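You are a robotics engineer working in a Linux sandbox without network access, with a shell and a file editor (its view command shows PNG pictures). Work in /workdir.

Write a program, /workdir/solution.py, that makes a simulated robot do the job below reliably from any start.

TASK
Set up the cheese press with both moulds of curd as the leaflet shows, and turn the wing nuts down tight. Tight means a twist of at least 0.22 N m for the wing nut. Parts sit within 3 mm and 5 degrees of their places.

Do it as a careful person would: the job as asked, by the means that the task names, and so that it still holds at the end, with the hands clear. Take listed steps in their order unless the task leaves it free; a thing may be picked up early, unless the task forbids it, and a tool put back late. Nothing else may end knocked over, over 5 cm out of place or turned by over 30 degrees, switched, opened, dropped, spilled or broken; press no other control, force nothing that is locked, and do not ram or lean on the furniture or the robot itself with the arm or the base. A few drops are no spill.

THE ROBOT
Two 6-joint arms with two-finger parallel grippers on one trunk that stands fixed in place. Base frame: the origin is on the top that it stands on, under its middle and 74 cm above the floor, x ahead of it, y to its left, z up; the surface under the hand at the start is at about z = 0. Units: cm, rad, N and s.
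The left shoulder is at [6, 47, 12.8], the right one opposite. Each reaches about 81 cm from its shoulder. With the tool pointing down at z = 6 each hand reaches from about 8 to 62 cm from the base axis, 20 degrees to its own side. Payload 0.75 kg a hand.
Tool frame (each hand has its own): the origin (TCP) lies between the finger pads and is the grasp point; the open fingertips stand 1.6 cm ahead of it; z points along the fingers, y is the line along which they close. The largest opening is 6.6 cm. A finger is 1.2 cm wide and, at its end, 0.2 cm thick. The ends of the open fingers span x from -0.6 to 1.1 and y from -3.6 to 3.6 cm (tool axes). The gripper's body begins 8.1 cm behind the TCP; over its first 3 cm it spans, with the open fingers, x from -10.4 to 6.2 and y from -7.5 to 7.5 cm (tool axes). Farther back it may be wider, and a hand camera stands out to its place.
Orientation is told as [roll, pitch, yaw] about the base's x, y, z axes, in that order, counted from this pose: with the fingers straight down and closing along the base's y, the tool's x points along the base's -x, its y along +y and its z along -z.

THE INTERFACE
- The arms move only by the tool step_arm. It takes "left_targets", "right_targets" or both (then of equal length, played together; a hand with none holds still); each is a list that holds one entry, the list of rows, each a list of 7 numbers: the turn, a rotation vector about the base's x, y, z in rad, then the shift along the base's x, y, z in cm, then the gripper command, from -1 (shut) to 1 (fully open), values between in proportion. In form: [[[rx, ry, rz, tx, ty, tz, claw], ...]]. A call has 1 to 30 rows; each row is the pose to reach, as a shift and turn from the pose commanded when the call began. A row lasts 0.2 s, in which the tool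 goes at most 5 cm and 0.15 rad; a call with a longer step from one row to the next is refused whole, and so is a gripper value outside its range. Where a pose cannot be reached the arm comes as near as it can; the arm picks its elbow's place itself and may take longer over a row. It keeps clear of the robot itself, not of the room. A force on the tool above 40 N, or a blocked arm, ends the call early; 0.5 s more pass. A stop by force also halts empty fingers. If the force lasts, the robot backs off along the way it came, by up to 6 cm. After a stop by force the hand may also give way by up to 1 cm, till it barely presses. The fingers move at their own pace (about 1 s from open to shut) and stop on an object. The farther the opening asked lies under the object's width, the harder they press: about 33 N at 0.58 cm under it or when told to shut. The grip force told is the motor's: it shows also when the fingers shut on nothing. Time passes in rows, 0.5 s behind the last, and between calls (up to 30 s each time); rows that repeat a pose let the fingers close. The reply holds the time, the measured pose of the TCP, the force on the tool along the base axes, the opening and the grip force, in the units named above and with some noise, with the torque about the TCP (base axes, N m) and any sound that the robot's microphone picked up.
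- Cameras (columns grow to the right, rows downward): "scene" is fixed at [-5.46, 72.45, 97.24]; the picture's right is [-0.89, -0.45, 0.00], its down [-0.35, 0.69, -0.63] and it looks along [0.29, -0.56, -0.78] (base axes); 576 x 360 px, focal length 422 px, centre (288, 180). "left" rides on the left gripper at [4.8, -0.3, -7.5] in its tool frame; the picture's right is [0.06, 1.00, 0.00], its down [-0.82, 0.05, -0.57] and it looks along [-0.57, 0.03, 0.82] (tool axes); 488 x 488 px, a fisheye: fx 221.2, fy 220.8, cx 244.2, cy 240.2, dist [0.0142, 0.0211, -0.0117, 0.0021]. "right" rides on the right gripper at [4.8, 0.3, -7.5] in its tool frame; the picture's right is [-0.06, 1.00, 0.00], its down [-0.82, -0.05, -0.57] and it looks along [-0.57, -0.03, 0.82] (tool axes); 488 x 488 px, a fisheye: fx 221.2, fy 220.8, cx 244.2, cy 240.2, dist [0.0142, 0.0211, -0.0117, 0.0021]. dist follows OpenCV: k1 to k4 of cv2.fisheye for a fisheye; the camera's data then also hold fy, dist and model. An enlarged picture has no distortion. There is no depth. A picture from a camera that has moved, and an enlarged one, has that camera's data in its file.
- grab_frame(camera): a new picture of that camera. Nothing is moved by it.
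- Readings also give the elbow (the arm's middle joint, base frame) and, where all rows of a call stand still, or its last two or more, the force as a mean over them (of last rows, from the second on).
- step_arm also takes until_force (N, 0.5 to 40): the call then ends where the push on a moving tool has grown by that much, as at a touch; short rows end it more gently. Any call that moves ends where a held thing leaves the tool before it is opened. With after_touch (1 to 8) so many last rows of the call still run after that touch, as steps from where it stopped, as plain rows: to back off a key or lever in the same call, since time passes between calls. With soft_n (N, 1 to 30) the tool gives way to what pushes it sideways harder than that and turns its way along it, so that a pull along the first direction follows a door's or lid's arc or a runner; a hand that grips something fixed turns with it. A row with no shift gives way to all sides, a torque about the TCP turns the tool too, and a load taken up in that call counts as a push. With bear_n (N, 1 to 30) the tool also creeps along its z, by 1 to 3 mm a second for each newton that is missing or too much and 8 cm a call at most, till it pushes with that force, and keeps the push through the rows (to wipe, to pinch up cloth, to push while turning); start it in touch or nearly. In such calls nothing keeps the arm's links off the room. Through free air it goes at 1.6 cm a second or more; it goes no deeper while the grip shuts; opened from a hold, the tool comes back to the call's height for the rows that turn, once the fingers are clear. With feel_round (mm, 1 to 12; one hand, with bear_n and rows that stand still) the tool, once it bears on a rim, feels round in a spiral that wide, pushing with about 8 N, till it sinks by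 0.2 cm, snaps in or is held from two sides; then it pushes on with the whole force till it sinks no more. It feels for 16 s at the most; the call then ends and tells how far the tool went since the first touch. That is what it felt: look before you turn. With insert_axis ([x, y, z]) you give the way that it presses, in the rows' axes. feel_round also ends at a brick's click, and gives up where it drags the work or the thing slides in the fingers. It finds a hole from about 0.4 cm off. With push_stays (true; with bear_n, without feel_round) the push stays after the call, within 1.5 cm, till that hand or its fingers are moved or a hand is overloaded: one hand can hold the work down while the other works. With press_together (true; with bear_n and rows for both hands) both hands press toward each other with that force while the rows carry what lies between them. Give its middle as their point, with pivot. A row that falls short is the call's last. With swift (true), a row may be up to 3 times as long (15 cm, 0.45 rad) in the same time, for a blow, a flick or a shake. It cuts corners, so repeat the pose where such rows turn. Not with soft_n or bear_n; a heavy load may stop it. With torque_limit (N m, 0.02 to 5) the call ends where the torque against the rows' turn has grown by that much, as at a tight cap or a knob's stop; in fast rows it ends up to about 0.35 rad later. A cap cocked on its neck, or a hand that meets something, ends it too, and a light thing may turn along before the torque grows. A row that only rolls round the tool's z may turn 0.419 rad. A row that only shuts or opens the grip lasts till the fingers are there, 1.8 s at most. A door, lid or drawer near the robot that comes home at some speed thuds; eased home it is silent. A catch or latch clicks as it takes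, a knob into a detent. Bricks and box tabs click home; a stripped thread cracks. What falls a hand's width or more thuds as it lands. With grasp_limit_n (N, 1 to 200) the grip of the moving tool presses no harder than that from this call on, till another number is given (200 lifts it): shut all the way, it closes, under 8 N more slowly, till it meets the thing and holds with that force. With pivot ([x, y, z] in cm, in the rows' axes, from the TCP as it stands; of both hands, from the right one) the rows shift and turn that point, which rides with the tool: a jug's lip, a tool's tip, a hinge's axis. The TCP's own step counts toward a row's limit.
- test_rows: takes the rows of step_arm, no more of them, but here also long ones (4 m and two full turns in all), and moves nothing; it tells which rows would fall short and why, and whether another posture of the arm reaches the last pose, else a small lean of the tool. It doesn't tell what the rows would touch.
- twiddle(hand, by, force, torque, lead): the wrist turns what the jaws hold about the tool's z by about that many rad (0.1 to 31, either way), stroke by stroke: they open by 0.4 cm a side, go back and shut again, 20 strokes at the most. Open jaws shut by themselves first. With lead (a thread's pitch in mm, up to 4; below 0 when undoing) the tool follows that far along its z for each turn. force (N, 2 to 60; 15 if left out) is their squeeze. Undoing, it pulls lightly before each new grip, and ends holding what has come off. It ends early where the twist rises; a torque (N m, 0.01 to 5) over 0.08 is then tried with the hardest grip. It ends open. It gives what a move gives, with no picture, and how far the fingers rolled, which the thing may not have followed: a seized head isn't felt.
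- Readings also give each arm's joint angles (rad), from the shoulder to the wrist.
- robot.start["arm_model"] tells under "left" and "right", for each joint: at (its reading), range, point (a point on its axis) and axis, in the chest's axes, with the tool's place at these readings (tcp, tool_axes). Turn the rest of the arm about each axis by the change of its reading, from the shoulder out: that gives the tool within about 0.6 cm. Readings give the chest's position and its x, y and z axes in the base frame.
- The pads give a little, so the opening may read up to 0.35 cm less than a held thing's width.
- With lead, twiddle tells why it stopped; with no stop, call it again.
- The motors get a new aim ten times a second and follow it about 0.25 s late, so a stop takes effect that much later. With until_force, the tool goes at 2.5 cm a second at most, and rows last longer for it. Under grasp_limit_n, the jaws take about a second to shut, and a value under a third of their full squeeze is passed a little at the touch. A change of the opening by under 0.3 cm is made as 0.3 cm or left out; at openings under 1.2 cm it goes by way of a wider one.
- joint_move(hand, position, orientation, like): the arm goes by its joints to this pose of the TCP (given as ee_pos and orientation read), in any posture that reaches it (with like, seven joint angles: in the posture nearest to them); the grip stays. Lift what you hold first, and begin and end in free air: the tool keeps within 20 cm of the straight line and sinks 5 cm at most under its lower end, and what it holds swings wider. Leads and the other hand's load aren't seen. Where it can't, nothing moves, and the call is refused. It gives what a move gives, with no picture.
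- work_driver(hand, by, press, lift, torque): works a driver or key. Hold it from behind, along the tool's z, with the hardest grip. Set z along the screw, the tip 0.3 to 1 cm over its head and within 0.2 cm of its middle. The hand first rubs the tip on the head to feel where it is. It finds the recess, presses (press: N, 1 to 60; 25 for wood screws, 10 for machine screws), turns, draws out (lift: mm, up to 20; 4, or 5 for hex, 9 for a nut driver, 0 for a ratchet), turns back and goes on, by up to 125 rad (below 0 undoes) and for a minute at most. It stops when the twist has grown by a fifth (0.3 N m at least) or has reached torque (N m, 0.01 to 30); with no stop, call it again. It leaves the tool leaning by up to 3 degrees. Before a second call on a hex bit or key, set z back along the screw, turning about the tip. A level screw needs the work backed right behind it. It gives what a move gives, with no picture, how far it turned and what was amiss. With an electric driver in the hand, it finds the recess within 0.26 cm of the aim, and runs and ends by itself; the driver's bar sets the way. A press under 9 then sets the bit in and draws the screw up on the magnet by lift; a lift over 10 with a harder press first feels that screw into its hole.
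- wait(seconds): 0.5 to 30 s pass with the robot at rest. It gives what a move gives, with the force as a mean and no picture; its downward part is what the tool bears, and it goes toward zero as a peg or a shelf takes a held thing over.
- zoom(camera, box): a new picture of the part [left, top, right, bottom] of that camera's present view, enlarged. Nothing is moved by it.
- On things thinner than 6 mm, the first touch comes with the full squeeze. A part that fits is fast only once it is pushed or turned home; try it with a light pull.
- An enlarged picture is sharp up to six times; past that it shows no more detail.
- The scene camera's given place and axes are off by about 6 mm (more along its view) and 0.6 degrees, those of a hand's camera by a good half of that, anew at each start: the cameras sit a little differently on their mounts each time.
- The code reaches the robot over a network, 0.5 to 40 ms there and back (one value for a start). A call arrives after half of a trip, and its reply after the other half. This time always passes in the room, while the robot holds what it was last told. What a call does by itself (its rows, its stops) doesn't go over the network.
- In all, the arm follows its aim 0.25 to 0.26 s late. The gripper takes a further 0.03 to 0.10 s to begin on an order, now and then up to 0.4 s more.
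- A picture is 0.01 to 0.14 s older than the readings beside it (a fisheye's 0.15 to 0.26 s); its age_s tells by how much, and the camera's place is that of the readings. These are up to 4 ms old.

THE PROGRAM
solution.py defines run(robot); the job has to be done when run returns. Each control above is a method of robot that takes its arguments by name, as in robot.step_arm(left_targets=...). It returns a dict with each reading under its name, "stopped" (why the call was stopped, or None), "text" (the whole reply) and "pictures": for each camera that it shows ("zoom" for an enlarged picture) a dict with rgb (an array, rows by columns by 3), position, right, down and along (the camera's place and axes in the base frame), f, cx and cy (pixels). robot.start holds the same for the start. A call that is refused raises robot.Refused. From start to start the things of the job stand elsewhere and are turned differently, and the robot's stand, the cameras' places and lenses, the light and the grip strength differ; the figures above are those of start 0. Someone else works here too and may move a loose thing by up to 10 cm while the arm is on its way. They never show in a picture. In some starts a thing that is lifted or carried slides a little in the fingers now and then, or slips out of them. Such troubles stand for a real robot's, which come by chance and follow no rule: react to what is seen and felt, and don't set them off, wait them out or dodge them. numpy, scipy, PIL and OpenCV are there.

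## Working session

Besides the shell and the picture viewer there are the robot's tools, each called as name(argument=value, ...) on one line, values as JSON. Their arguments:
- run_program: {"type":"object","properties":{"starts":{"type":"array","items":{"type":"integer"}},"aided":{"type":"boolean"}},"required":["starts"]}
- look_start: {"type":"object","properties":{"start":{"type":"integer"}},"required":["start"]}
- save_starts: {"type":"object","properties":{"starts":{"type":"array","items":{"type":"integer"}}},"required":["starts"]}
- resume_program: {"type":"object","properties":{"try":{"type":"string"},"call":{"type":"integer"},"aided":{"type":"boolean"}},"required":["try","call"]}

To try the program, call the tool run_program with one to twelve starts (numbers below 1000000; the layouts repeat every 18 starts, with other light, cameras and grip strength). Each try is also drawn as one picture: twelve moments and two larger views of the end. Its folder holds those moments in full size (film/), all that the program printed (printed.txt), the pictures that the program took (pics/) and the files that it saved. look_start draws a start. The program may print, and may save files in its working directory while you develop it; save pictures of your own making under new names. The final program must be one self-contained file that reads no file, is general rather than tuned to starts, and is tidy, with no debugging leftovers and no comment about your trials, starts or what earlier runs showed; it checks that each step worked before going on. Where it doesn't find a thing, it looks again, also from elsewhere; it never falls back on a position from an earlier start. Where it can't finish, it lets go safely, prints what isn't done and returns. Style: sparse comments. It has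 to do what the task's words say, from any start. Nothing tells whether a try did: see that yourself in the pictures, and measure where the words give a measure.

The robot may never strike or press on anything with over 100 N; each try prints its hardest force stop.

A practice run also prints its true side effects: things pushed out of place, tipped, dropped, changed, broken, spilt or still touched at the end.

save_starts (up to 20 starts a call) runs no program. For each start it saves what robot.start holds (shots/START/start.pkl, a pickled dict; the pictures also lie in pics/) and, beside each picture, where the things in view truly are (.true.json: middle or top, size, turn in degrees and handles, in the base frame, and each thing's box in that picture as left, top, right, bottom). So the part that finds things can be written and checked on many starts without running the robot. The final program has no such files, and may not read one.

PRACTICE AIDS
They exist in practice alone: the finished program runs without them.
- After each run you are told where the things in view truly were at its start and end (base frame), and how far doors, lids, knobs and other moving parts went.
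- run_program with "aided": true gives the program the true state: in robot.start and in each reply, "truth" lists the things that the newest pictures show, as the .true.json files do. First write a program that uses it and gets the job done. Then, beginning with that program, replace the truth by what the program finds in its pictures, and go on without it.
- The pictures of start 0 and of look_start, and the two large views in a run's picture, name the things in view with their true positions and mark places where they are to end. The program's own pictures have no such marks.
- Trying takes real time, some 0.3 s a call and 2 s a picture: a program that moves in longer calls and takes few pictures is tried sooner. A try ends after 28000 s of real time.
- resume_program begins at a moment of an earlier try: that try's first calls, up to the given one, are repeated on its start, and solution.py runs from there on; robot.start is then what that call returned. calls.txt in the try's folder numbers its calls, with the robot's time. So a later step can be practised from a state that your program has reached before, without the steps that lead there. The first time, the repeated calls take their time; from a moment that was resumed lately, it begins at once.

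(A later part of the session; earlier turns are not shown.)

```bash
cd /workdir && cat src/f_plan.py src/g_bench.py
```

```text
# ---------------------------------------------------------------- planning

# Height of the fingertips on the part, its width there, the spare opening, the squeeze, and where and how it is taken.
Grip = collections.namedtuple("Grip", "tip width spare force y yaw", defaults=(0, 0))
BY_WINGS = Grip(0.8, 4.32, 1.4, 30, 0, np.pi / 2)
GRIPS = {PAN: [Grip(1.0, 0.28, 1.8, 30, 4.84, yaw) for yaw in (0, np.pi)], MOULD: [Grip(3.1, 5.8, 0.8, 20)],
         FOLLOWER: [Grip(2.5, 2.8, 1.8, 30)], BAR: [Grip(0.45, 3.6, 2.0, 40)], SPRING: [Grip(1.2, 2.15, 1.8, 20)],
         COLLAR: [Grip(0.2, 2.55, 1.8, 30)],
         NUT: [BY_WINGS] + [Grip(0.25, 1.84, 1.6, 30, 0, yaw) for yaw in (0, 0.5, -0.5)]}
RELEASE, LOOK = 0.9, 3.5
# A part's place: on what (None for the table), where on that, and how high above it the part begins to engage
# and to be guided.
Seat = collections.namedtuple("Seat", "base place entry neck", defaults=(0, 0))
Plan = collections.namedtuple("Plan", "cost arm grip hold take", defaults=[None] * 4)


def hold_of(shape, grip, lean):
    """The part's pose in the tool's frame."""
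    pad = frame((0 if grip is BY_WINGS else 0.25, 0, FINGERTIP - 0.5))
    height = grip.tip + 0.5 * (abs(np.cos(lean)) + abs(np.sin(lean)))
    return pad @ inv(hand_pose((0, grip.y, height), grip.yaw, lean))


def depth_round(shape, pose, tool, width):
    """How far the fingers reach down past the part's top."""
    return apply(pose, shape.shell)[:, 2].max() - lowest(tool, fingers(round(width, 1)))


def off_table(tool, width, skim=False):
    """The tool's pose with the fingertips just clear of the table if they would touch it, or if they are to skim it."""
    clear = lowest(tool, fingers(round(width, 1))) - 0.12
    return shifted(tool, -UP * clear) if skim or clear < 0 else tool


def skimmed(shape, pose):
    return shape is NUT and tilt_of(pose) > 1 and pose[2, 3] < 2


def readings(shape, pose):
    """The poses to plan a grasp by: either end of a fallen part may do as its top, and a fallen nut is taken level."""
    if tilt_of(pose) > 0.5 and shape in (SPRING, COLLAR, BAR):
        return [pose, pose @ frame(2 * shape.middle, (np.pi, 0, 0))]
    return [pose @ flat(0, 0, 0, -np.arctan(pose[2, 0] / pose[2, 1])) if skimmed(shape, pose) else pose]


def screwed(shape, seat):
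    return shape is NUT and seat.base is PRESS


def as_set(shape, hold, seat):
    """The hold to aim by. A nut is set on with the hand upright; on the table a part may rock the last bit by itself."""
    lean = np.pi - tilt_of(hold)
    spare = lean if screwed(shape, seat) else min(shape.rocks, lean - rad(30)) if seat.base is None else 0
    if spare <= 1e-3:
        return hold
    axis = np.cross(hold[:3, 2], -UP)
    level = nudged(hold, np.r_[spare * axis / norm(axis), 0, 0, 0])
    return level if screwed(shape, seat) else level @ frame(UP * lowest(inv(level) @ hold, shape.solids))


class Space:
    """The things that a hand has to keep clear of."""

    def __init__(self, things):
        clouds = [apply(pose, shape.shell) for pose, shape in things]
        self.points, self.count = np.vstack(clouds), len(things)
        self.owner, self.squares = np.repeat(np.arange(self.count), [len(c) for c in clouds]), norm(self.points, axis=1) ** 2

    def room(self, tool, width, load=None):
        """The distance of each thing, and of the table, from the hand and what it holds."""
        room = np.r_[np.full(self.count, 9.0), lowest(tool, HAND) - 0.7]
        bodies = [(tool, solid, 0.5) for solid in HAND] + [(tool, solid, 0) for solid in fingers(round(min(width, 6.6), 1))]
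        if load is not None:
            bodies += [(tool @ load[1], solid, 0) for solid in load[0].solids]
            room[-1] = min(room[-1], lowest(tool @ load[1], load[0].solids))
        for pose, solid, spare in bodies:
            middle = apply(pose, solid.middle)
            near = np.flatnonzero(self.squares - self.points @ (2 * middle) < (solid.radius + 3.5) ** 2 - middle @ middle)
            if len(near):
                np.minimum.at(room, self.owner[near], solid.outside((self.points[near] - pose[:3, 3]) @ pose[:3, :3]) - spare)
        return room

    def free_places(self, shape):
        """Poses at which the part could stand on the table, each with the free margin round it."""
        P = np.unique(self.points[self.points[:, 2] < 12, :2].round(), axis=0)
        half = np.abs(shape.shell[:, :2]).max(0) if shape.radius > 4 else np.zeros(2)
        yaws = np.arange(0, 3.1, np.pi / (8 if half.any() else 2)) if shape.period else [0]
        for x, y, yaw in grid(range(9, 47, 3), range(-33, 34, 3), yaws):
            local = (P - (x, y)) @ turn(UP * yaw)[:2, :2]
            margin = norm((np.abs(local) - half).clip(0), axis=1).min() - shape.radius * (shape.radius < 4)
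            if margin > 1.5 and x - abs(turn(UP * yaw)[0, :2]) @ half > 3:
                yield flat(x, y, 0, yaw), margin


def raised(arm, q, height):
    """Joint angles from q up to a height, drawing in where the arm is too short."""
    path, T = [q], arm.tool(q)
    while T[2, 3] < height - 0.01:
        T = shifted(T, UP * min(2, height - T[2, 3]))
        inward = (arm.chain.shoulder - T[:3, 3]) * (1, 1, 0)
        for _ in range(6):
            q = arm.solve(T, path[-1], 0.02)
            if q is not None:
                break
            T = shifted(T, inward / norm(inward) * np.sign(norm(inward) - 30))
        else:
            return None
        path.append(q)


def ways(arm, goal):
    """Ways to the goal that rise to some level and swing over, directly or by a detour; each is a list of legs."""
    def beside(q, angle, aside=0.0, drop=0.0):
        return arm.solve(shifted(arm.tool(q), turn(UP * angle) @ (10, aside, -drop)), q)

    angles, floor = np.arange(8) * np.pi / 4, min(arm.pose[2, 3], arm.tool(goal)[2, 3])
    for level in np.arange(floor, max(floor, 33) + 1, 3):
        up, down = raised(arm, arm.q, level), raised(arm, goal, level)
        if up is None or down is None:
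            continue
        start, end, climb = up[-1], down[-1], arm.tool(goal)[2, 3] - level
        home = arm.solve(hand_pose((24, arm.sign * 28, level), 0))
        detours = [[]] + [[beside(q, angle)] for q in (start, end) for angle in angles]
        if arm.load:
            detours += [[beside(end, angle, aside, max(0, climb)), beside(end, angle)] for angle in angles
                        for aside in ((0,) if climb > 4 else (15, -15))]
        detours += [] if home is None else [[home], [np.r_[home[:5], start[5]], np.r_[home[:5], end[5]]]]
        for stops in ([start, *vias, end] for vias in detours if all(q is not None for q in vias)):
            legs = [np.linspace(a, b, int(np.abs(b - a) @ (30, 30, 20, 12, 12, 7)) + 2)[1:] for a, b in zip(stops, stops[1:])]
            yield [leg for leg in (up[1:], *legs, down[-2::-1]) if len(leg)]


def route(arm, goal, space):
    """The shortest free way to the goal. A load is kept low, and off the press, where it can be."""
    load, ends = arm.load and (arm.load.shape, arm.hold), [arm.pose, arm.tool(goal)]
    allowed = [np.minimum(room, 0.7 * room) - 0.1 for room in (space.room(T, arm.width, load) for T in ends)]
    floor, to_press = min(9, *(T[2, 3] for T in ends)) - 0.5, inv(arm.rig.press)

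    @functools.cache
    def safe(q, margin):
        T = arm.tool(np.array(q))
        away = [norm(T[:2, 3] - E[:2, 3]) for E in ends]
        needed = np.minimum(margin, np.min([a + 0.4 * d for a, d in zip(allowed, away)], 0))
        return (T[2, 3] > floor and (arm.off_base(T) > 0 or min(away) < 1)
                and np.all(space.room(T, arm.width, load) > needed))

    def cost(legs):
        knots = np.vstack([arm.q, *legs])
        knots = knots[np.linspace(0, len(knots) - 1, 12).astype(int)]
        lengths = np.abs(np.diff(knots, axis=0)) @ (40, 40, 20, 5, 5, 3)
        if load:
            P = apply(to_press, [apply(arm.tool(q), arm.hold[:3, 3]) for q in (knots[1:] + knots[:-1]) / 2])
            lengths *= (0.4 + P[:, 2] / 6) * (1 + 2 * np.all(np.abs(P[:, :2]) < (15, 9), 1))
        return lengths.sum() + 4 * len(legs)

    options = sorted(ways(arm, goal), key=cost)
    for margin, legs in itertools.product((1.35 if load and load[0] is PAN else 2.2, 1.0), options):
        if all(safe(tuple(q), margin) for first in (2, 0, 1, 3) for leg in legs for q in leg[first::4]):
            return legs
    raise Trouble("there is no free way for the hand")


def within_reach(arm, pose):
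    return norm(pose[:3, 3] - arm.chain.shoulder) < 72


def stance(arm, space, pose, period, hold, width, rise, shunned, roll=0.0, least=0.15):
    """The cost and tool pose of the best way to stand at a part's pose, with room to rise from there."""
    options = []
    for yaw in np.arange(0, 6.2, period or np.pi / 12):
        T = pose @ flat(0, 0, 0, yaw) @ inv(hold)
        if T[2, 2] > -0.5 or abs(T[2, 1]) > 0.45 or arm.off_base(T) < 0.5:
            continue
        top = arm.solve(shifted(T, UP * rise), margin=0.09)
        q = None if top is None else arm.solve(T, top, 0.09)
        if q is not None and min(q[2], top[2]) > 0.5:
            cost = ((np.pi - tilt_of(T)) / 0.35) ** 2 + (T[2, 1] / 0.15) ** 2 + 0.05 * (arm.chain.signs[5] * q[5] - roll) ** 2 + q[3] ** 2
            cost += 0.15 / (min(q[2], top[2]) - 0.2) ** 2 + 0.5 / arm.off_base(T) ** 2
            cost += sum(4 for other, S in shunned if other is arm and norm(gap(T, S) * (4, 4, 4, 1, 1, 1)) < 2.5)
            options.append((cost, T))
    best = (np.inf, None)
    for cost, T in sorted(options, key=lambda option: option[0]):
        if cost < best[0]:
            room = np.min([space.room(shifted(T, UP * z), width) for z in np.linspace(0, rise, 4)], 0)
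            cost += np.sum((0.8 / (room.clip(0.05) + 0.1)) ** 2) if room.min() > least else np.inf
            best = min(best, (cost, T), key=lambda option: option[0])
    return best


def takings(arms, space, shape, pose, shunned, leans=(0, 10, -10, 20, -20, 30, -30, 40)):
    """The ways to take a part, the best first. One that lies on its side is taken with the hand leaning to its top."""
    plans, arms = [], [arm for arm in arms if within_reach(arm, pose)]
    for pose, arm, grip in itertools.product(readings(shape, pose), arms, GRIPS[shape]):
        slants = [side * (tilt_of(pose) - rad(lean)) for side in (1, -1) for lean in (0, 15, 25, 35, 45, 52)]
        for lean in slants if tilt_of(pose) > 0.5 else rad(leans):
            hold, width = hold_of(shape, grip, lean), grip.width + grip.spare
            cost, T = stance(arm, space, pose, shape.period, hold, width, shape.height - grip.tip + LOOK - 1, shunned)
            if T is not None:
                take = off_table(T, width, skimmed(shape, pose))
                plans.append(Plan(cost + (shape is NUT and grip is not BY_WINGS), arm, grip, inv(take) @ T @ hold, take))
    return sorted(plans, key=lambda p: p.cost)


def giving(arm, space, shape, grip, hold, seat, place, shunned):
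    """The cost and tool pose of the best way to put a held part in a seat."""
    if screwed(shape, seat) and (grip is not BY_WINGS or tilt_of(hold) < rad(173) or norm(hold[:2, 3]) > 0.3):
        return np.inf, None
    rise = ROD_TIP - 1 if shape is PAN and seat.base is PRESS else seat.entry + LOOK
    return stance(arm, space, place, None if screwed(shape, seat) else shape.period, as_set(shape, hold, seat),
                  grip.width + RELEASE, rise, shunned, -2.4 * screwed(shape, seat), -0.3 if arm.load else 0.15)


def cheapest(plans, space, shape, seat, place, shunned, limit=np.inf):
    """The best of these ways to take a part, counting what it costs to put it in the seat."""
    best = Plan(limit)
    for p in plans:
        if p.cost < best.cost:
            cost = p.cost + giving(p.arm, space, shape, p.grip, p.hold, seat, place, shunned)[0]
            best = min(best, p._replace(cost=cost), key=lambda option: option.cost)
    return best


def handy(places, arms, *points):
    """The free places, ordered by how well they suit these arms and lie on the way between the points."""
    def cost(place):
        pose, margin = place
        reaches = [norm(pose[:2, 3] - arm.chain.shoulder[:2]) for arm in arms]
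        return (sum(max(0, r - 44) ** 2 / 60 + max(0, 26 - r) ** 2 / 16 for r in reaches) + 8 / margin ** 2
                + 0.03 * sum(norm(pose[:2, 3] - point[:2]) for point in points))
    return [pose for pose, _ in sorted(places, key=cost)]


# ---------------------------------------------------------------- the bench

class Part:
    def __init__(self, shape):
        self.shape, self.pose = shape, None
        self.found = self.seated = False


class Bench:
    """Knows what stands where, and moves the hands about among it."""
    VIEWS = ((15, 24), (32, 24), (28, 44), (42, 16), (10, 6), (36, 0), (10, 32), (44, 38), (22, 56), (22, 34))
    GLOVE = Shape("hand", [circle(1, 0, 4)], HAND + fingers(6.6))

    def __init__(self, robot):
        self.rig = Rig(robot)
        self.arms, self.active, self.card, self.grey = self.rig.arms, [], None, {}
        self.parts = [Part(s) for s in (PAN, BAR, FOLLOWER, FOLLOWER, MOULD, MOULD, SPRING, SPRING, COLLAR, COLLAR, NUT, NUT)]
        self.stand = Shape("stand", [circle(1, 0, 4)], [drum(6, 0, 12, (-1, 0)), drum(4, 12, 45, (-3, 0))] + [
            drum(r, 0, z, arm.chain.shoulder[:2]) for arm in self.arms for r, z in ((10, 1.5), (6.5, 18))])

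    def things(self, *without):
        known = [(np.eye(4), self.stand), (self.rig.press if self.rig.guess.any() else None, PRESS), (self.card, CARD)]
        known += [(part.pose, part.shape) for part in self.parts if part not in without]
        return [(pose, shape) for pose, shape in known if pose is not None and shape not in without]

    def others(self, *without):
        """What may hide a thing from the camera."""
        doubtful = [part for part in self.parts if not part.found]
        held = [(arm.pose @ arm.hold, arm.load.shape) for arm in self.arms if arm.load not in (None, *without)]
        return [(pose, shape.solids) for pose, shape in self.things(*without, *doubtful) + held]

    def travel(self, arm, goal, *without):
        for other in self.arms:
            if other is not arm and other in self.active:
                self.park(other)
        if arm not in self.active or np.abs(arm.aimed - arm.q).max() > 0.07:
            arm.wake()
        self.active = [arm]
        self.go(arm, goal, *without)

    def go(self, arm, goal, *without):
        q = arm.solve(goal, margin=0.03)
        if q is None:
            raise Trouble("a pose is out of reach")
        space = Space(self.things(*without) + [(other.pose, self.GLOVE) for other in self.arms if other is not arm])
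        for _ in range(2):
            if not all(arm.follow(leg, 2.4 if arm.load else 3.6) for leg in route(arm, q, space)):
                raise Trouble(f"the {arm.side} hand was stopped on its way")
            if norm(gap(goal, arm.pose) * (10, 10, 10, 1, 1, 1)) < 2:
                return
            arm.wake()
        raise Trouble(f"the {arm.side} hand did not get there")

    def park(self, arm):
        self.go(arm, hand_pose(arm.chain.shoulder * (1, 1, 0) + (16, 3 * arm.sign, 28), 0))
        self.active = [other for other in self.active if other is not arm]

    def view(self, arm, point, height, yaw=0.0, lean=0.0):
        """A picture from above a point, or from as near to that as the arm gets; or None."""
        place = np.r_[point[:2], height] + (4 - height * np.tan(lean)) * np.array([np.cos(yaw), np.sin(yaw), 0])
        outward = (place - arm.chain.shoulder) * (1, 1, 0)
        space = Space(self.things())
        for pull in range(0, 30, 2):
            T = hand_pose(place + pull * outward / norm(outward) * np.sign(25 - norm(outward)), yaw, lean)
            if arm.solve(T, margin=0.12) is not None and space.room(T, 6.6).min() > 2.5:
                with contextlib.suppress(Trouble):
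                    self.travel(arm, T)
                    if arm.claw < 1:
                        arm.grip(6.6)
                    return arm.look()
                break
        return None

    def calibrate(self, arm):
        """Learn the arm's errors, and the press's place, from several sides."""
        rig, sign = self.rig, arm.sign
        self.view(arm, (20, sign * 4), 28)
        picture = arm.look(apply(arm.pose, UP / 2), 10)
        picture.blockers = []
        pose, cov, share, _ = fit(picture, finger_outline(arm.width), picture.tool,
                                  camera_spread(picture, picture.tool, 0.6, 0.5), (24, 18) + WIDE)
        say("fingers", share, gap(pose, picture.tool)[3:])  #D
        if share > 0.5:
            rig.note(picture, None, pose, cov)
        for x, y, yaw in ((20, 4, 0), (28, 4, 0), (24, 12, 1.4), (12, 4, 0), (36, 8, 0.5), (22, -8, 1.2), (24, 22, 0)):
            picture = self.view(arm, (x, sign * y), 28, -sign * yaw)
            sighting = picture and find_press(picture)
            if sighting:
                break
        else:
            raise Trouble("the press was not found")
        pose, cov = sighting
        if not rig.guess.any():
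            rig.assume(pose)
        rig.note(picture, PRESS, pose @ flat(0, 0, 0, np.pi * (pose[:3, 0] @ rig.press[:3, 0] < 0)), cov)
        sightings = 0
        for y, z, yaw, lean in ((10, 24, 1.2, 0), (4, 22, 2.4, 0), (2, 22, 0.1, 0), (4, 21, 0.7, -0.3), (16, 21, 1.5, 0),
                                (-6, 22, 1.3, 0.45), (6, 25, 1.9, 0), (0, 25, 0.5, 0.2), (8, 24, 0, 0)):
            picture = self.view(arm, rig.press[:2, 3] + (0, sign * y), z, -sign * yaw, lean)
            if picture is None:
                continue
            spread = camera_spread(picture, rig.press, 1.5, 1)
            pose, cov, share, n = fit(picture, PRESS, rig.press, spread, WIDE)
            if share < 0.78:
                pose = home_in(picture, PRESS, rig.press, spread + spread_of(2.5, 0.5))
                pose, cov, share, n = fit(picture, PRESS, pose, spread, WIDE)
            say("sight", share, n, gap(pose, rig.press)[3:])  #D
            if share > 0.72 and n > 100:
                rig.note(picture, PRESS, pose, cov)
                sightings += 1
            if sightings == 6:
                return
        if sightings < 3:
            raise Trouble(f"the {arm.side} hand's camera could not be matched to the press")

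    def find_leaflet(self):
        for arm, y in itertools.product(self.arms, (26, 44, 8)):
            self.travel(arm, hand_pose((20, arm.sign * y, 28), 0, 0.85))
            self.card = find_card(arm.look())
            if self.card is not None:
                return

    def confirm(self, picture, part, guess, reach, shown=0.3, find=spot):
        """Find a part near a guess; small parts have to show in an enlarged picture too."""
        shape, others, grey = part.shape, self.others(part), self.grey[picture.arm]
        needed = {NUT: 0.58, PAN: 0.62, BAR: 0.78}.get(shape, 0.7) - 0.06 * (find is size_up and shape is not NUT)
        pose, worth = find(picture, shape, guess, reach, others)
        say("confirm?", find.__name__, shape.name, apply(pose, shape.middle), np.degrees(tilt_of(pose)), worth) if find is size_up else 0  #D
        twins = [twin.pose[:3, 3] for twin in self.parts if twin.shape is shape and twin.found and twin is not part]
        taken = np.vstack([Space(self.things(part, *filter(self.missing, self.parts))).points if find is spot else 99 * UP, *twins])
        if (worth < needed - 0.18 or norm(taken - pose[:3, 3], axis=1).min() < 1.2
                or in_view(picture, shape, pose, others) < shown or not coloured_like(picture, shape, pose, grey, others)
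                or shape is NUT and pose[2, 3] < 2 and not on_bare_table(picture, shape, pose, grey, others)):
            return False
        rough = worth  #D
        if shape.radius < 4:
            picture = picture.arm.look(apply(pose, shape.middle), 2 * shape.radius + 3)
            pose, worth = find(picture, shape, pose, 0.4, others)
        say("confirm" if find is spot else "sized", shape.name, apply(pose, shape.middle), np.degrees(yaw_of(pose)), np.degrees(tilt_of(pose)), rough, worth, truly(self, part, pose))  #D
        if shown < 0.5 or find is size_up: snap("confirm", picture, (shape, pose, others))  #D
        if worth > needed:
            part.found = True
            part.pose = flat(*pose[:2, 3], np.clip(pose[2, 3], -0.15, 0.15), yaw_of(pose)) if find is spot else pose
        return worth > needed

    def recheck(self, picture, part):
        """See from close by that a part is still there, else look round for it."""
        self.grey.setdefault(picture.arm, Chart(picture, 0, self.others()).grey)
        find, reach = (spot, 1.2) if standing(part.pose) else (size_up, 0.7)
        if not self.confirm(picture, part, part.pose, reach, find=find):
            part.found = False
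            self.review(picture)

    def review(self, picture):
        """Look in a fresh picture for the parts that are missing."""
        for shape in dict.fromkeys(part.shape for part in self.parts if self.missing(part)):
            chart = Chart(picture, shape.height / 2, self.others())
            self.grey[picture.arm] = chart.grey
            for guess in seeds(chart, shape):
                wanted = [part for part in self.parts if part.shape is shape and self.missing(part)]
                taken = any(part.found and part.pose is not None and part.shape is shape
                            and norm(part.pose[:2, 3] - guess[:2, 3]) < shape.radius + 1 for part in self.parts)
                if wanted and not taken and picture.scale(guess[:3, 3]) > 4.4:
                    part = min(wanted, key=lambda p: 99 if p.pose is None else norm(p.pose[:2, 3] - guess[:2, 3]))
                    self.confirm(picture, part, guess, min(5, 1 + 0.8 * shape.radius), 0.7)

    def rummage(self, picture, part, point):
        """Look for a part that may have fallen over or onto something: round a point, and wherever its colour shows."""
        shape, step, grey = part.shape, coarse_step(part.shape), self.grey[picture.arm]
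        P = Space(self.things(self.stand, CARD, *filter(self.missing, self.parts))).points
        leads = [guess[:3, 3] for guess in seeds(Chart(picture, min(shape.radius, shape.height / 2), self.others()), shape)]
        for cell in grid(range(-9, 10, 3), range(-9, 10, 3)) + point[:2]:
            heights = np.r_[0, P[norm(P[:, :2] - cell, axis=1) < 1.2, 2]]
            leads += [np.r_[cell, z] for z in {heights[heights < top].max().round(1) for top in (8.5, 11.5)}]
        tries = []
        for lead in leads:
            for pose, score in sorted((search(picture, shape, shifted(attitude, lead), 1.5, step) for attitude in attitudes(shape)),
                                      key=lambda found: -found[1])[:3]:
                if coloured_like(picture, shape, pose, grey, self.others(part)):
                    tries.append((pose, score))
        for pose, _ in sorted(tries, key=lambda found: -found[1])[:8]:
            if self.confirm(picture, part, pose, 0.6 + 0.15 * shape.radius, 0.4, size_up):
                return

    def missing(self, part):
        return not part.found and all(arm.load is not part for arm in self.arms)

    def seek(self, parts):
        """Look from place after place till these parts are found, first where one of them was last."""
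        views = [(arm, np.array([x, arm.sign * y]), yaw) for yaw in (0, 1.3) for some in (self.VIEWS[:3], self.VIEWS[3:])
                 for arm in self.arms for x, y in some]
        for last in [part.pose for part in parts if not part.found and part.pose is not None][:1]:
            arms = sorted(self.arms, key=lambda arm: norm(last[:3, 3] - arm.chain.shoulder) - 8 * (arm in self.active))
            views.sort(key=lambda view: norm(view[1] - last[:2, 3]) + 5 * (view[0] is not arms[0]) + 10 * view[2])
            views[:0] = [(arms[0], last[:2, 3] + (x, 0), yaw) for x, yaw in ((0, 0.2), (-6, 1.0), (6, 2.2))]
        for arm, point, yaw in views:
            if all(part.found for part in parts):
                return
            picture = self.view(arm, point, 22 if yaw else 27, -arm.sign * yaw)
            if picture is not None:
                self.review(picture)
                for part in parts:
                    if not part.found and (yaw or part.pose is not None):
                        self.rummage(picture, part, point)
        lost = [part.shape.name for part in parts if not part.found]
        if lost:
            raise Trouble("not found: " + ", ".join(lost))
```

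```bash
cd /workdir && cat src/h_job.py dev/debug.py dev/main.py dev/off.py dev/ed.py
```

```text
# ---------------------------------------------------------------- the job

TIGHT, ROLL_FRICTION, REGRIP_COST = 0.22, 0.07, 3.0
PROBES = [np.zeros(3)] * 3 + [0.17 * turn(UP * k * np.pi / 3)[:, 0] for k in (0, 2, 4, 1, 3, 5)]
# For a seated part: the least share of its outline that has to show, and the most that it may seem off in cm and degrees.
SEATED = {PAN: (0.45, 0.45, 5), MOULD: (0.42, 0.5, 6), FOLLOWER: (0.6, 0.7, 10), BAR: (0.55, 0.5, 4),
          SPRING: (0.45, 0.9, 10), COLLAR: (0.65, 0.6, 8)}


def nearest_turn(pose, period, like):
    """The pose turned about its axis, as far as its symmetry lets it, to be like another."""
    angle = yaw_of(inv(pose) @ like)
    return pose @ flat(0, 0, 0, angle - (wrap(angle, period) if period else 0))


class Job(Bench):
    def __init__(self, robot):
        super().__init__(robot)
        self.shunned = []

    def place_of(self, seat):
        return (np.eye(4) if seat.base is None else self.rig.press if seat.base is PRESS else seat.base.pose) @ seat.place

    def choose(self, part, seat):
        """A way to take the part, and where to bring it: to its seat, or to a place where it is taken anew."""
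        shape, target, shunned = part.shape, self.place_of(seat), self.shunned
        space = Space(self.things(part))
        plans = takings(self.arms, space, shape, part.pose, shunned)
        best, stop = cheapest(plans, space, shape, seat, target, shunned), seat
        places = list(space.free_places(shape)) if plans and best.cost > plans[0].cost + REGRIP_COST + 1 else []
        for first, second in itertools.product(self.arms, self.arms):
            own = [p for p in plans if p.arm is first]
            if not own or not within_reach(second, target):
                continue
            for rank, place in enumerate(handy(places, {first, second}, part.pose[:3, 3], target[:3, 3])[:40]):
                limit = best.cost - REGRIP_COST
                if limit < own[0].cost + 0.3 * rank:
                    break
                onward = cheapest(takings([second], space, shape, place, shunned, (0, 15, -15)),
                                  space, shape, seat, target, shunned, limit - own[0].cost)
                if onward.arm is not None:
                    there = cheapest(own, space, shape, Seat(None, place), place, shunned, limit - onward.cost)
                    if there.arm is not None:
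                        best, stop = there._replace(cost=there.cost + onward.cost + REGRIP_COST), Seat(None, place)
        return best, stop

    def approach(self, part, seat):
        """Bring an open hand over the part and see it from close by."""
        shape = part.shape
        chosen, stop = self.choose(part, seat)
        if chosen.arm is None:
            part.found = False
            raise Trouble(f"no hand can bring the {shape.name} to its place")
        arm, width, known = chosen.arm, chosen.grip.width + chosen.grip.spare, chosen.take @ chosen.hold
        say("plan", shape.name, arm.side, chosen.cost, chosen.grip.width, "lean", 180 - np.degrees(tilt_of(chosen.hold)), 180 - np.degrees(tilt_of(chosen.take)), f"relay {stop.place[:2, 3]}" * (stop is not seat), chosen.take[:3, 3])  #D
        try:
            self.travel(arm, shifted(chosen.take, UP * (depth_round(shape, known, chosen.take, width) + LOOK - 1)))
        except Trouble:
            self.shunned.append((arm, chosen.take))
            raise
        if abs(arm.width - width) > 0.25:
            arm.grip(width)
        self.recheck(arm.look(), part)
        seen = min((nearest_turn(pose, shape.period, known) for pose in readings(shape, part.pose)),
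                   key=lambda pose: norm(gap(pose, known)[:3]))
        if not part.found or norm(gap(seen, known) * (4, 4, 4, 1, 1, 1)) > 1.8:
            raise Trouble(f"the {shape.name} is not where it was")
        take = off_table(seen @ inv(chosen.hold), width, skimmed(shape, seen))
        return chosen._replace(take=take, hold=inv(take) @ seen), stop

    def lift_clear(self, arm):
        space, load = Space(self.things()), arm.load and (arm.load.shape, arm.hold)
        for _ in range(6):
            arm.rise(2.2)
            if arm.stopped or space.room(arm.pose, arm.width, load).min() > 0.9:
                return

    def take(self, part, chosen):
        arm, grip = chosen.arm, chosen.grip
        depth = depth_round(part.shape, part.pose, chosen.take, arm.width)
        arm.move(shifted(chosen.take, UP * (depth + 1.5)), speed=1.5)
        for z in np.linspace(depth + 0.6, 1.2, int(depth / 1.2) + 1):
            arm.move(shifted(chosen.take, UP * z), speed=0.6)
        arm.poise(chosen.take, 0.45)
        arm.settle(chosen.take, 0.08, tries=3)
        for _ in range(3):
            if arm.height_over(chosen.take) > 0.08:
                arm.sink(arm.height_over(chosen.take))
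        miss = gap(arm.pose, chosen.take)[3:]
        say("take", miss)  #D
        if norm(miss[:2]) > 0.45 or miss[2] > 0.4:
            self.shunned.append((arm, chosen.take))
            arm.relax()
            arm.rise(depth + 2)
            raise Trouble(f"the fingers did not get round the {part.shape.name}")
        hold = inv(arm.pose) @ chosen.take @ chosen.hold
        hold[1, 3] = chosen.hold[1, 3]
        arm.grip(0, grip.force)
        arm.load, arm.grasp, arm.hold, part.pose = part, grip, hold, None
        self.lift_clear(arm)
        self.feel_load(arm)

    def feel_load(self, arm):
        """See how the part lies in the fingers now."""
        shape = arm.load.shape
        if not arm.holds():
            raise Trouble(f"the {shape.name} slipped out of the fingers")
        guess = arm.pose @ arm.hold
        picture = arm.look_at(shape, guess)
        axes = np.kron(np.eye(2), picture.tool[:3, :3])
        spin = 0.01 if not shape.period else 8 if shape is NUT and arm.grasp is not BY_WINGS else 2
        slant = 12 if shape is NUT and tilt_of(arm.hold) < 2.6 else 1
        pivot = jacobian(lambda d: gap(nudged(picture.tool, axes @ d) @ arm.hold, guess), 6)[1]
        spread = pivot @ spread_of((slant, max(3, slant / 2), max(spin, slant)), (0.25, 0.08, 0.25)) @ pivot.T
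        pose, _, share, n = fit(picture, shape, guess, spread, WIDE)
        worth = merit(picture, shape, pose, share, ())
        if worth < 0.7:
            start = home_in(picture, shape, guess, 6 * spread, np.array((6, 4, 3, 2)) * picture.focal[0] / 221)
            other, _, share, n = fit(picture, shape, start, 3 * spread, WIDE)
            pose, worth = max((pose, worth), (other, merit(picture, shape, other, share, ())), key=lambda f: f[1])
        say("hold", shape.name, arm.width, worth, n, np.degrees(gap(inv(picture.tool) @ pose, arm.hold)[:3]), gap(inv(picture.tool) @ pose, arm.hold)[3:])  #D
        snap("hold", picture, (shape, pose))  #D
        if worth < 0.45 or abs(arm.width - arm.grasp.width) > 0.5:
            raise Trouble(f"the {shape.name} does not lie well in the fingers")
        arm.hold = inv(picture.tool) @ pose

    def sight_seat(self, arm, seat, closely=None):
        """The seat's pose as this hand's camera sees it from here."""
        if seat.base is None:
            return seat.place
        shape, pose = (PRESS, self.rig.press) if seat.base is PRESS else (seat.base.shape, seat.base.pose)
        others, picture = self.others(seat.base), arm.look()
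        spread = camera_spread(picture, pose, 0.5, 0.25) + (0 if shape is PRESS else spread_of(0.5, 0.1))
        pose, cov, share, n = fit(picture, shape, pose, spread, WIDE[3:], others)
        say("seat", shape.name, share, n, (pose @ seat.place - self.place_of(seat))[:3, 3])  #D
        snap("seat", picture, (shape, pose, others))  #D
        if share < 0.45:
            raise Trouble(f"the {shape.name} was not seen clearly")
        if closely:
            picture = arm.look(apply(pose @ seat.place, UP * seat.entry), closely)
            closer, _, share, n = fit(picture, shape, pose, 2 * cov + spread_of(0.1, 0.04), WIDE[3:], others)
            say(" close", share, n, (closer @ seat.place - pose @ seat.place)[:3, 3])  #D
            snap("close", picture, (shape, closer, others))  #D
            pose = closer if share > 0.5 else pose
        return pose @ seat.place

    def vantage(self, arm, hover):
        """A pose near hover from which a large load hides little of the press."""
        lens, space, shape = self.rig.lenses[arm.side], Space(self.things()), arm.load.shape

        def seen(T):
            q, over_rods = arm.solve(T), arm.solve(shifted(T, UP * max(0, ROD_TIP + 4 - T[2, 3])), margin=0.02)
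            if q is None or over_rods is None or space.room(T, arm.width, (shape, arm.hold)).min() < 1.5:
                return -1
            lens.pose = arm.camera(q)
            return len(lens.outline(PRESS, self.rig.press, [(T @ arm.hold, shape.solids), *self.others(PRESS)]))

        aside = [shifted(hover, self.rig.press[:3, 1] * y + UP * z) for z in (0, 3) for y in (5, -5)]
        return max([hover] + aside, key=seen)

    def line_up(self, arm, goal, seat):
        """Hold the part just over the mouth of its seat."""
        shape, entry = arm.load.shape, shifted(goal, UP * seat.entry)
        arm.move(shifted(entry, UP * 1.8), speed=1.5)
        arm.poise(entry, 0.75)
        if seat.base is not None:
            arm.settle(entry, 0.045, arm.hold[:3, 3], 0.05 / shape.radius if shape.radius > 4 else 0.03)
        arm.strain = np.zeros(6)

    def lower(self, arm, goal, seat):
        """Bring the part down till it rests; True if that is in its seat. Below the neck it is left to be guided."""
        self.line_up(arm, goal, seat)
        arm.sink(arm.height_over(goal) - max(0, seat.entry - 0.25))
        say("entry", seat.entry, np.degrees(gap(arm.pose, goal)[:3]), apply(arm.pose, arm.hold[:3, 3]) - apply(goal, arm.hold[:3, 3]), arm.force)  #D
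        behind, near = 0.0, min(0.6, seat.entry / 2) or 0.6
        while (height := arm.height_over(goal)) > -0.3 and not arm.stopped:
            at_mouth = height > seat.entry - 0.5
            if behind > (0.22 if height < near or at_mouth and arm.force[2] > 8 else 0.8):
                break
            drop = 0.3 if at_mouth else np.clip(height / 2, 0.25, 0.55)
            steered = 0 < seat.neck < height
            arm.move(shifted(goal, UP * (height - drop)) if steered else shifted(arm.pose, -UP * drop), speed=0.3)
            behind = max(0.0, behind + drop + arm.height_over(goal) - height)
            say("  down", behind, apply(arm.pose, arm.hold[:3, 3]) - apply(goal, arm.hold[:3, 3]), arm.force, arm.stopped or "")  #D
        return arm.height_over(goal) < near or seat.base is None

    def start_thread(self, arm, goal, seat):
        """Set the nut on the rod and turn it; True if a pull then shows that the thread holds it."""
        foot = arm.hold[:3, 3]  #D
        self.line_up(arm, goal, seat)
        for _ in range(7):
            arm.sink(0.35)
            say("  sink", apply(arm.pose, foot) - apply(goal, foot), arm.force, arm.strain * 1e3, nuts(self))  #D
            if arm.strain[1] > 0.011 or arm.height_over(goal) < 0:
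                break
        arm.roll(2.8 - arm.wound, torque_limit=0.15)
        say("first", arm.q[5], apply(arm.pose, foot) - apply(goal, foot), arm.force, arm.torque, arm.stopped or "", nuts(self))  #D
        arm.relax()
        height = arm.height_over(goal)
        arm.sink(-0.5)
        arm.sink(-0.4)
        say("pull", arm.height_over(goal) - height, arm.force, arm.width, nuts(self))  #D
        return arm.holds() and arm.height_over(goal) < height + 0.3

    def give(self, arm, seat):
        """Carry the part to its seat and put it in, still holding it."""
        shape = arm.load.shape
        for probe in PROBES:
            planned = arm.hold
            T = giving(arm, Space(self.things()), shape, arm.grasp, planned, seat, self.place_of(seat), self.shunned)[1]
            if T is None:
                break
            hover = shifted(T, UP * (seat.entry + LOOK))
            large = shape.radius > 4
            self.travel(arm, self.vantage(arm, hover) if large and seat.base is PRESS else hover)
            self.feel_load(arm)
            if norm(gap(arm.hold, planned) * (8, 8, 8, 1, 1, 1)) > 0.6:
                continue
            hold = as_set(shape, arm.hold, seat)
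            place = self.sight_seat(arm, seat, None if large else 2 * shape.radius + 3)
            goal = shifted(nearest_turn(place, None if screwed(shape, seat) else shape.period, T @ hold) @ inv(hold), probe)
            if large:
                arm.move(shifted(goal, UP * (seat.entry + LOOK)), speed=2)
            done = (self.start_thread if screwed(shape, seat) else self.lower)(arm, goal, seat)
            arm.relax()
            if done and arm.holds():
                return
            say("blocked", arm.height_over(goal))  #D
            arm.rise(seat.entry + 2.5 - arm.height_over(goal))
            self.feel_load(arm)
        raise Trouble(f"the {shape.name} did not go into its place")

    def let_go(self, arm, seat):
        part, width = arm.load, arm.grasp.width + RELEASE
        part.pose, arm.load = arm.pose @ arm.hold, None
        arm.grip(width)
        arm.rise(max(seat.entry + 1, depth_round(part.shape, part.pose, arm.pose, width) + 2))
        if seat.base is None:
            part.pose = flat(*part.pose[:2, 3], 0, yaw_of(part.pose))

    def tighten(self, arm):
        """Creep on with the hardest grip till that is about to slip; gives the greatest twist that was reached."""
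        arm.grip(0, 200)
        width, twists = arm.width, [0.0]
        for _ in range(18):
            arm.roll(0.03)
            twists.append(arm.torque[2])
            steady = np.convolve(twists, (0.5, 0.5), "valid")
            say("  creep", "%.3f %.3f" % (arm.q[5], (arm.aimed - arm.q)[5]), arm.width, arm.torque[2], nuts(self))  #D
            if steady[-1] > 0.36 or steady[-1] < steady.max() - 0.04 > 0.2 or arm.width < width - 0.07:
                break
        arm.aim([ROLL_JOINT * (arm.q - arm.aimed)] * 2)
        return steady.max() - ROLL_FRICTION

    def find_wings(self, arm):
        """Turn the open hand to the wings of the nut between its fingers."""
        arm.grip(6.6)
        guess = arm.pose @ arm.hold
        pose, worth = spot(arm.look_at(NUT, guess), NUT, flat(*guess[:3, 3], yaw_of(guess)), 0.3)
        say("wings", worth, np.degrees(wrap(yaw_of(guess) - yaw_of(pose), np.pi)))  #D
        if worth < 0.5:
            raise Trouble("the wing nut is not on its rod")
        arm.roll(wrap(arm.wound + yaw_of(guess) - yaw_of(pose), np.pi) - arm.wound)

    def run_down(self, arm):
        """Turn the nut on, half a turn at a time, till it is tight."""
        turned = 0.0
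        for _ in range(26):
            arm.grip(6.6)
            if arm.wound > 0.4:
                arm.roll(-np.pi)
            start = arm.wound
            arm.grip(0, 20)
            if abs(arm.width - BY_WINGS.width) > 0.15:
                self.find_wings(arm)
                continue
            free = arm.roll(2 - start, 0.14 if turned < 6.5 * np.pi else 0.055, torque_limit=0.12)
            turned += arm.wound - start
            say("stroke", turned / np.pi, arm.pose[:3, 3], arm.width, arm.torque[2], arm.force, nuts(self))  #D
            if not free and self.tighten(arm) > TIGHT:
                return
        raise Trouble("the wing nut did not get tight")

    def sits_right(self, part, seat):
        """Compare the part with its seat in fresh pictures; a shallow seat is looked at from two sides."""
        shape, place = part.shape, self.place_of(seat)
        if shape is NUT or norm(part.pose[:2, 3] - place[:2, 3]) > 2.5:
            return part.seated
        arm, shallow, misses = (self.active or self.arms)[0], seat.entry < 1, []
        least, length, angle = SEATED[shape]
        for yaw in [None] * (part.found and not shallow) + [-2.2 * arm.sign, 0, -1.1 * arm.sign]:
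            if yaw is not None and not self.view(arm, place[:3, 3] - 11 * turn(UP * yaw)[:, 0], place[2, 3] + 13, yaw):
                continue
            with contextlib.suppress(Trouble):
                seen = nearest_turn(self.sight_seat(arm, seat) if shallow else place, shape.period, part.pose)
                picture, others = arm.look_at(shape, seen), self.others(part)
                spread = spread_of((3, 3, 2 if shape.period else 0.01), 0.3)
                pose, _, share, n = fit(picture, shape, seen, spread, WIDE[3:], others)
                say("placed", shape.name, share, n, np.degrees(gap(pose, seen)[:3]), gap(pose, seen)[3:], truly(self, part, seen))  #D
                snap("placed", picture, (shape, pose, others))  #D
                misses += [gap(pose, seen)] * bool(share > least and n > 20)
            miss = np.mean(misses if shallow else misses[-1:], 0) if len(misses) > shallow else np.full(6, np.inf)
            if norm(miss[3:]) < length and norm(miss[:3]) < rad(angle):
                part.pose = shifted(nearest_turn(place, shape.period, part.pose), miss[3:] * (0.7, 0.7, 0))
                part.found = part.seated = True
                return True
        part.found = False
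        return False

    def put_aside(self, arm):
        part, space = arm.load, Space(self.things())
        places = handy(space.free_places(part.shape), [arm], *[arm.pose[:3, 3]] * 4)[:30]
        for hold, place in itertools.product((arm.hold, hold_of(part.shape, arm.grasp, 0)), places):
            seat = Seat(None, place)
            T = giving(arm, space, part.shape, arm.grasp, hold, seat, place, self.shunned)[1]
            if T is not None:
                self.travel(arm, shifted(T, UP * LOOK))
                self.lower(arm, T, seat)
                arm.relax()
                self.let_go(arm, seat)
                part.found = False
                return

    def recover(self):
        """Put down what a hand holds, or note where it was lost."""
        for arm in [arm for arm in self.arms if arm.load]:
            for _ in range(3):
                with contextlib.suppress(Trouble):
                    if arm.load and arm.holds():
                        self.lift_clear(arm)
                        self.put_aside(arm)
            if arm.load and arm.holds():
                raise Trouble(f"there is no place to put the {arm.load.shape.name} down")
            if arm.load:
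                arm.load.pose, arm.load.found, arm.load = flat(*apply(arm.pose, arm.hold[:3, 3])[:2]), False, None

    def bring(self, part, seat):
        chosen, stop = self.approach(part, seat)
        self.take(part, chosen)
        self.give(chosen.arm, stop)
        try:
            if screwed(part.shape, stop):
                self.run_down(chosen.arm)
                part.seated = True
        finally:
            self.let_go(chosen.arm, stop)

    def install(self, part, seat):
        for _ in range(14):
            if self.sits_right(part, seat):
                keep(self)  #D
                return
            self.seek([part])
            try:
                self.bring(part, seat)
            except Trouble as trouble:
                say("trouble", trouble)  #D
                self.recover()
                keep(self)  #D
        raise Trouble(f"the {part.shape.name} could not be put in its place")

    def install_all(self, shape, seats):
        """Share the parts of one kind out among their seats so that they are easiest to bring there."""
        parts = [part for part in self.parts if part.shape is shape]
        self.seek(parts)
        costs = np.array([[min(99, self.choose(part, seat)[0].cost) for seat in seats] for part in parts])
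        if np.trace(costs) > np.trace(costs[::-1]):
            parts, costs = parts[::-1], costs[::-1]
        for i in np.argsort(np.diag(costs)):
            self.install(parts[i], seats[i])
        return parts

    def work(self):
        for arm in self.arms:
            arm.wake()
            self.park(arm)
        for arm in self.arms[::-1]:
            self.calibrate(arm)
        self.find_leaflet()
        self.seek(self.parts)
        keep(self)  #D
        pan, = self.install_all(PAN, [Seat(PRESS, flat(0, 0, 1.8), BASE_TOP - 1.8)])
        moulds = self.install_all(MOULD, [Seat(pan, flat(*at, 0.4), 0.4) for at in RINGS])
        self.install_all(FOLLOWER, [Seat(mould, flat(0, 0, 3), 2.2) for mould in moulds])
        for shape, places, z in ((BAR, [AXIS], 9.2), (SPRING, RODS, 11.2), (COLLAR, RODS, 14.3), (NUT, RODS, 15.3)):
            self.install_all(shape, [Seat(PRESS, flat(*at, z), ROD_TIP - z, SHOULDER - z) for at in places])
        for arm in list(self.active):
            self.park(arm)


# ================================================================ development aids (not in the final program)
import pickle as _pickle, time as _time
np.set_printoptions(precision=2, suppress=True, linewidth=220)
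_LOG, _NOTES = [], []


class _Recorder:
    def __init__(self, robot):
        self._robot, self.start, self.Refused, self.n = robot, robot.start, robot.Refused, 0
        _LOG.append((0, "start", {}, _strip(robot.start)))

    def __getattr__(self, name):
        def call(**k):
            r = getattr(self._robot, name)(**k)
            self.n += 1
            _LOG.append((self.n, name, k, _strip(r)))
            return r
        return call


def _strip(r):
    r = dict(r)
    r["pictures"] = {c: {k: v for k, v in p.items() if k != "rgb"} for c, p in r.get("pictures", {}).items()}
    return r


def say(*a):
    _NOTES.append(f"[{len(_LOG) - 1}] " + " ".join(f"{v:.2f}" if isinstance(v, float) else str(v) for v in a))


def draw(p, items, scale=1):
    im = cv2.resize(np.clip(p.rgb, 0, 255).astype(np.uint8)[:, :, ::-1].copy(), None, fx=scale, fy=scale, interpolation=cv2.INTER_CUBIC)
    for (shape, pose, *o), col in zip(items, itertools.cycle([(0, 255, 0), (255, 0, 255), (0, 255, 255), (255, 255, 0)])):
        E = p.outline(shape, pose, *o)
        if len(E):
            for u in p.project(apply(pose, E[:, :3])):
                cv2.circle(im, tuple((u * scale * 4 - 2).astype(int)), 4, col, -1, shift=2)
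    return im


def _finish():
    _pickle.dump(_LOG, open("log.pkl", "wb"))
    open("notes.txt", "w").write("\n".join(_NOTES) + "\n")


_SNAPS = [0]


def snap(tag, p, *items):
    _SNAPS[0] += 1
    cv2.imwrite(f"s{len(_LOG) - 1:04d}_{tag}.jpg", draw(p, items))


_STATES = {}


def keep(job):
    rig, s = job.rig, _LOG[0][3]
    _STATES[len(_LOG) - 1] = _pickle.loads(_pickle.dumps(dict(
        start={k: v for k, v in s.items() if k not in ("truth", "taken", "text")}, state=rig.state, guess=rig.guess, cov=rig.cov, card=job.card,
        reply={k: v for k, v in rig.reply.items() if k.startswith(("left_", "right_"))},
        grey={a.side: g for a, g in job.grey.items()}, active=[a.side for a in job.active],
        aimed=[a.aimed for a in job.arms], arms=[(a.slack, a.claw, a.hold, None if a.load is None else job.parts.index(a.load)) for a in job.arms],
        parts=[(p.pose, p.found, p.seated) for p in job.parts])))
    _pickle.dump(_STATES, open("states.pkl", "wb"))


def restore(robot, blob):
    import base64
    d = _pickle.loads(base64.b64decode(blob))
    rec = _Recorder(robot)
    start = dict(d["start"])
    start["pictures"] = {c: dict(p, rgb=np.zeros((488, 488, 3), np.uint8)) for c, p in start["pictures"].items()}
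    rec.start = start
    _LOG[0] = (0, "start", {}, _strip(start))
    job = Job(rec)
    rig = job.rig
    rig.state, rig.guess, rig.cov, job.card, rig.reply = d["state"], d["guess"], d["cov"], d["card"], d["reply"]
    for a, (slack, claw, hold, load) in zip(job.arms, d["arms"]):
        a.errors, a.slack, a.claw, a.hold = rig.state[rig.share(a)[:-3]], slack, claw, hold
        a.load = None if load is None else job.parts[load]
        a.read()
        a.aimed = d['aimed'][job.arms.index(a)] if 'aimed' in d else a.q
        if a.side in d["grey"]: job.grey[a] = d["grey"][a.side]
    job.active = [a for a in job.arms if a.side in d["active"]]
    for p, v in zip(job.parts, d["parts"]):
        p.pose, p.found, p.seated = v
    return job


def nuts(job):
    return " ".join(f"{t['centre']} {t['yaw']:.0f} {t['tilt']:.0f}" for t in job.rig.reply.get("truth", []) if t["name"] == "wing nut" and t["centre"][2] > 5)


def truly(job, part, pose=None):
    pose = part.pose if pose is None else pose
    c = apply(pose, part.shape.middle)
    T = [t for e in _LOG[-3:] for t in e[3].get("truth", []) if part.shape.name in t["name"] and (part.shape is COLLAR) == ("collar" in t["name"])]
    if not T:
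        return ""
    t = min(T[::-1], key=lambda t: norm(t["centre"] - c))
    return f"true {t['centre']} y{t['yaw']:.0f} t{t['tilt']:.0f}"


def run(robot):
    job = Job(_Recorder(robot))
    try:
        job.work()
    except Trouble as t:
        print("TROUBLE", t)
        say("TROUBLE", t)
    finally:
        _finish()
import sys,pickle,glob,os; sys.path[:0]=['/workdir','/workdir/dev']
exec(''.join(open(f).read() for f in sorted(glob.glob('/workdir/src/*.py')))+open('/workdir/dev/debug.py').read())
from mont import mont
from scipy.optimize import least_squares
def loadlog(run):
    L=pickle.load(open(f'/workdir/runs/{run}/log.pkl','rb'))
    files=sorted((f for f in glob.glob(f'/workdir/runs/{run}/pics/*.png') if not os.path.basename(f).startswith('000_')),key=lambda f:int(os.path.basename(f).split('_')[0]))
    shots=[e for e in L[1:] if e[3]['pictures']]
    for e,f in zip(shots[::-1],files[::-1]): FILES[run,e[0]]=f
    return L
FILES={}
def withrgb(run,entry):
    n,name,k,r=entry;r=dict(r);r['pictures']={c:dict(p,rgb=cv2.imread(FILES[run,n] if n else f'/workdir/runs/{run}/pics/000_{c}.png')[:,:,::-1].copy()) for c,p in r['pictures'].items()};return r
def rigof(run,state):
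    L=loadlog(run)
    class R: start=withrgb(run,L[0])
    rig=Rig(R);rig.state=state
    for a in rig.arms: a.errors=state[rig.share(a)[:-3]]
    return rig,L
def picof(run,rig,L,n):
    e=L[n];side=e[2]['camera'];arm=rig.arms[side=='right'];p=Picture(list(withrgb(run,e)['pictures'].values())[0])
    last=[x for x in L[:n] if 'left_ee_pos' in x[3]][-1][3]
    p.arm=arm;p.width=last[side+'_grip_width'];p.q=arm.chain.solve(p.told@inv(arm.eye),np.array(last[side+'_joint angles'])[Chain.JOINTS]);p.n=n
    return arm.locate(p)
def survey(run):
    state,views=pickle.load(open(f'/workdir/runs/{run}/views.pkl','rb'))
    rig,L=rigof(run,state)
    return rig,[(tag,picof(run,rig,L,n)) for tag,n in views]
import json
def truth(start):
    f=glob.glob(f'/workdir/shots/{start%18}/**/*scene*.true.json',recursive=True)[0]
    return json.load(open(f))
class End(Exception): pass
class Replay:
    Refused=type('Refused',(Exception,),{})
    def __init__(self,run,stop=10**9):
        self.run,self.L,self.n,self.stop=run,loadlog(run),0,stop; self.start=withrgb(run,self.L[0]); _LOG[:]=[self.L[0]]
    def __getattr__(self,name):
        def call(**k):
            self.n+=1
            if self.n>=len(self.L) or self.n>self.stop or self.L[self.n][1]!=name: raise End(f'{self.n} {name}')
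            _LOG.append(self.L[self.n])
            return withrgb(self.run,self.L[self.n])
        return call
def replay(run,stop=10**9):
    os.makedirs('/workdir/tmp/r',exist_ok=True); os.chdir('/workdir/tmp/r')
    job=Job(Replay(run,stop))
    try: job.work()
    except (End,Trouble) as e: print('ended',repr(e)); job.tb=e.__traceback__
    os.chdir('/workdir')
    return job
def pic(job,n):
    r=job.rig.robot; return picof(r.run,job.rig,r.L,n)
def sub(f,a,b,n=1):
    s=open(f).read(); assert a in s,(f,a); open(f,'w').write(s.replace(a,b) if n==0 else s.replace(a,b,n))
def jobat(run,n):
    import base64
    S=pickle.load(open(f'/workdir/runs/{run}/states.pkl','rb'))
    class R: start={'pictures':{}}; Refused=Exception
    _LOG[:]=[]
    job=restore(R,base64.b64encode(pickle.dumps(S[n]))); job.L=loadlog(run); job.run=run
    job.pic=lambda k: picof(run,job.rig,job.L,k)
    return job
def sub(f,a,b,n=1):
    f='/workdir/src/'+f
    s=open(f).read(); assert a in s,(f,a); open(f,'w').write(s.replace(a,b) if n==0 else s.replace(a,b,n))
def between(f,a,b,new):
    f='/workdir/src/'+f
    s=open(f).read(); i=s.index(a); j=s.index(b,i+1) if b else len(s); open(f,'w').write(s[:i]+new+s[j:])
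```

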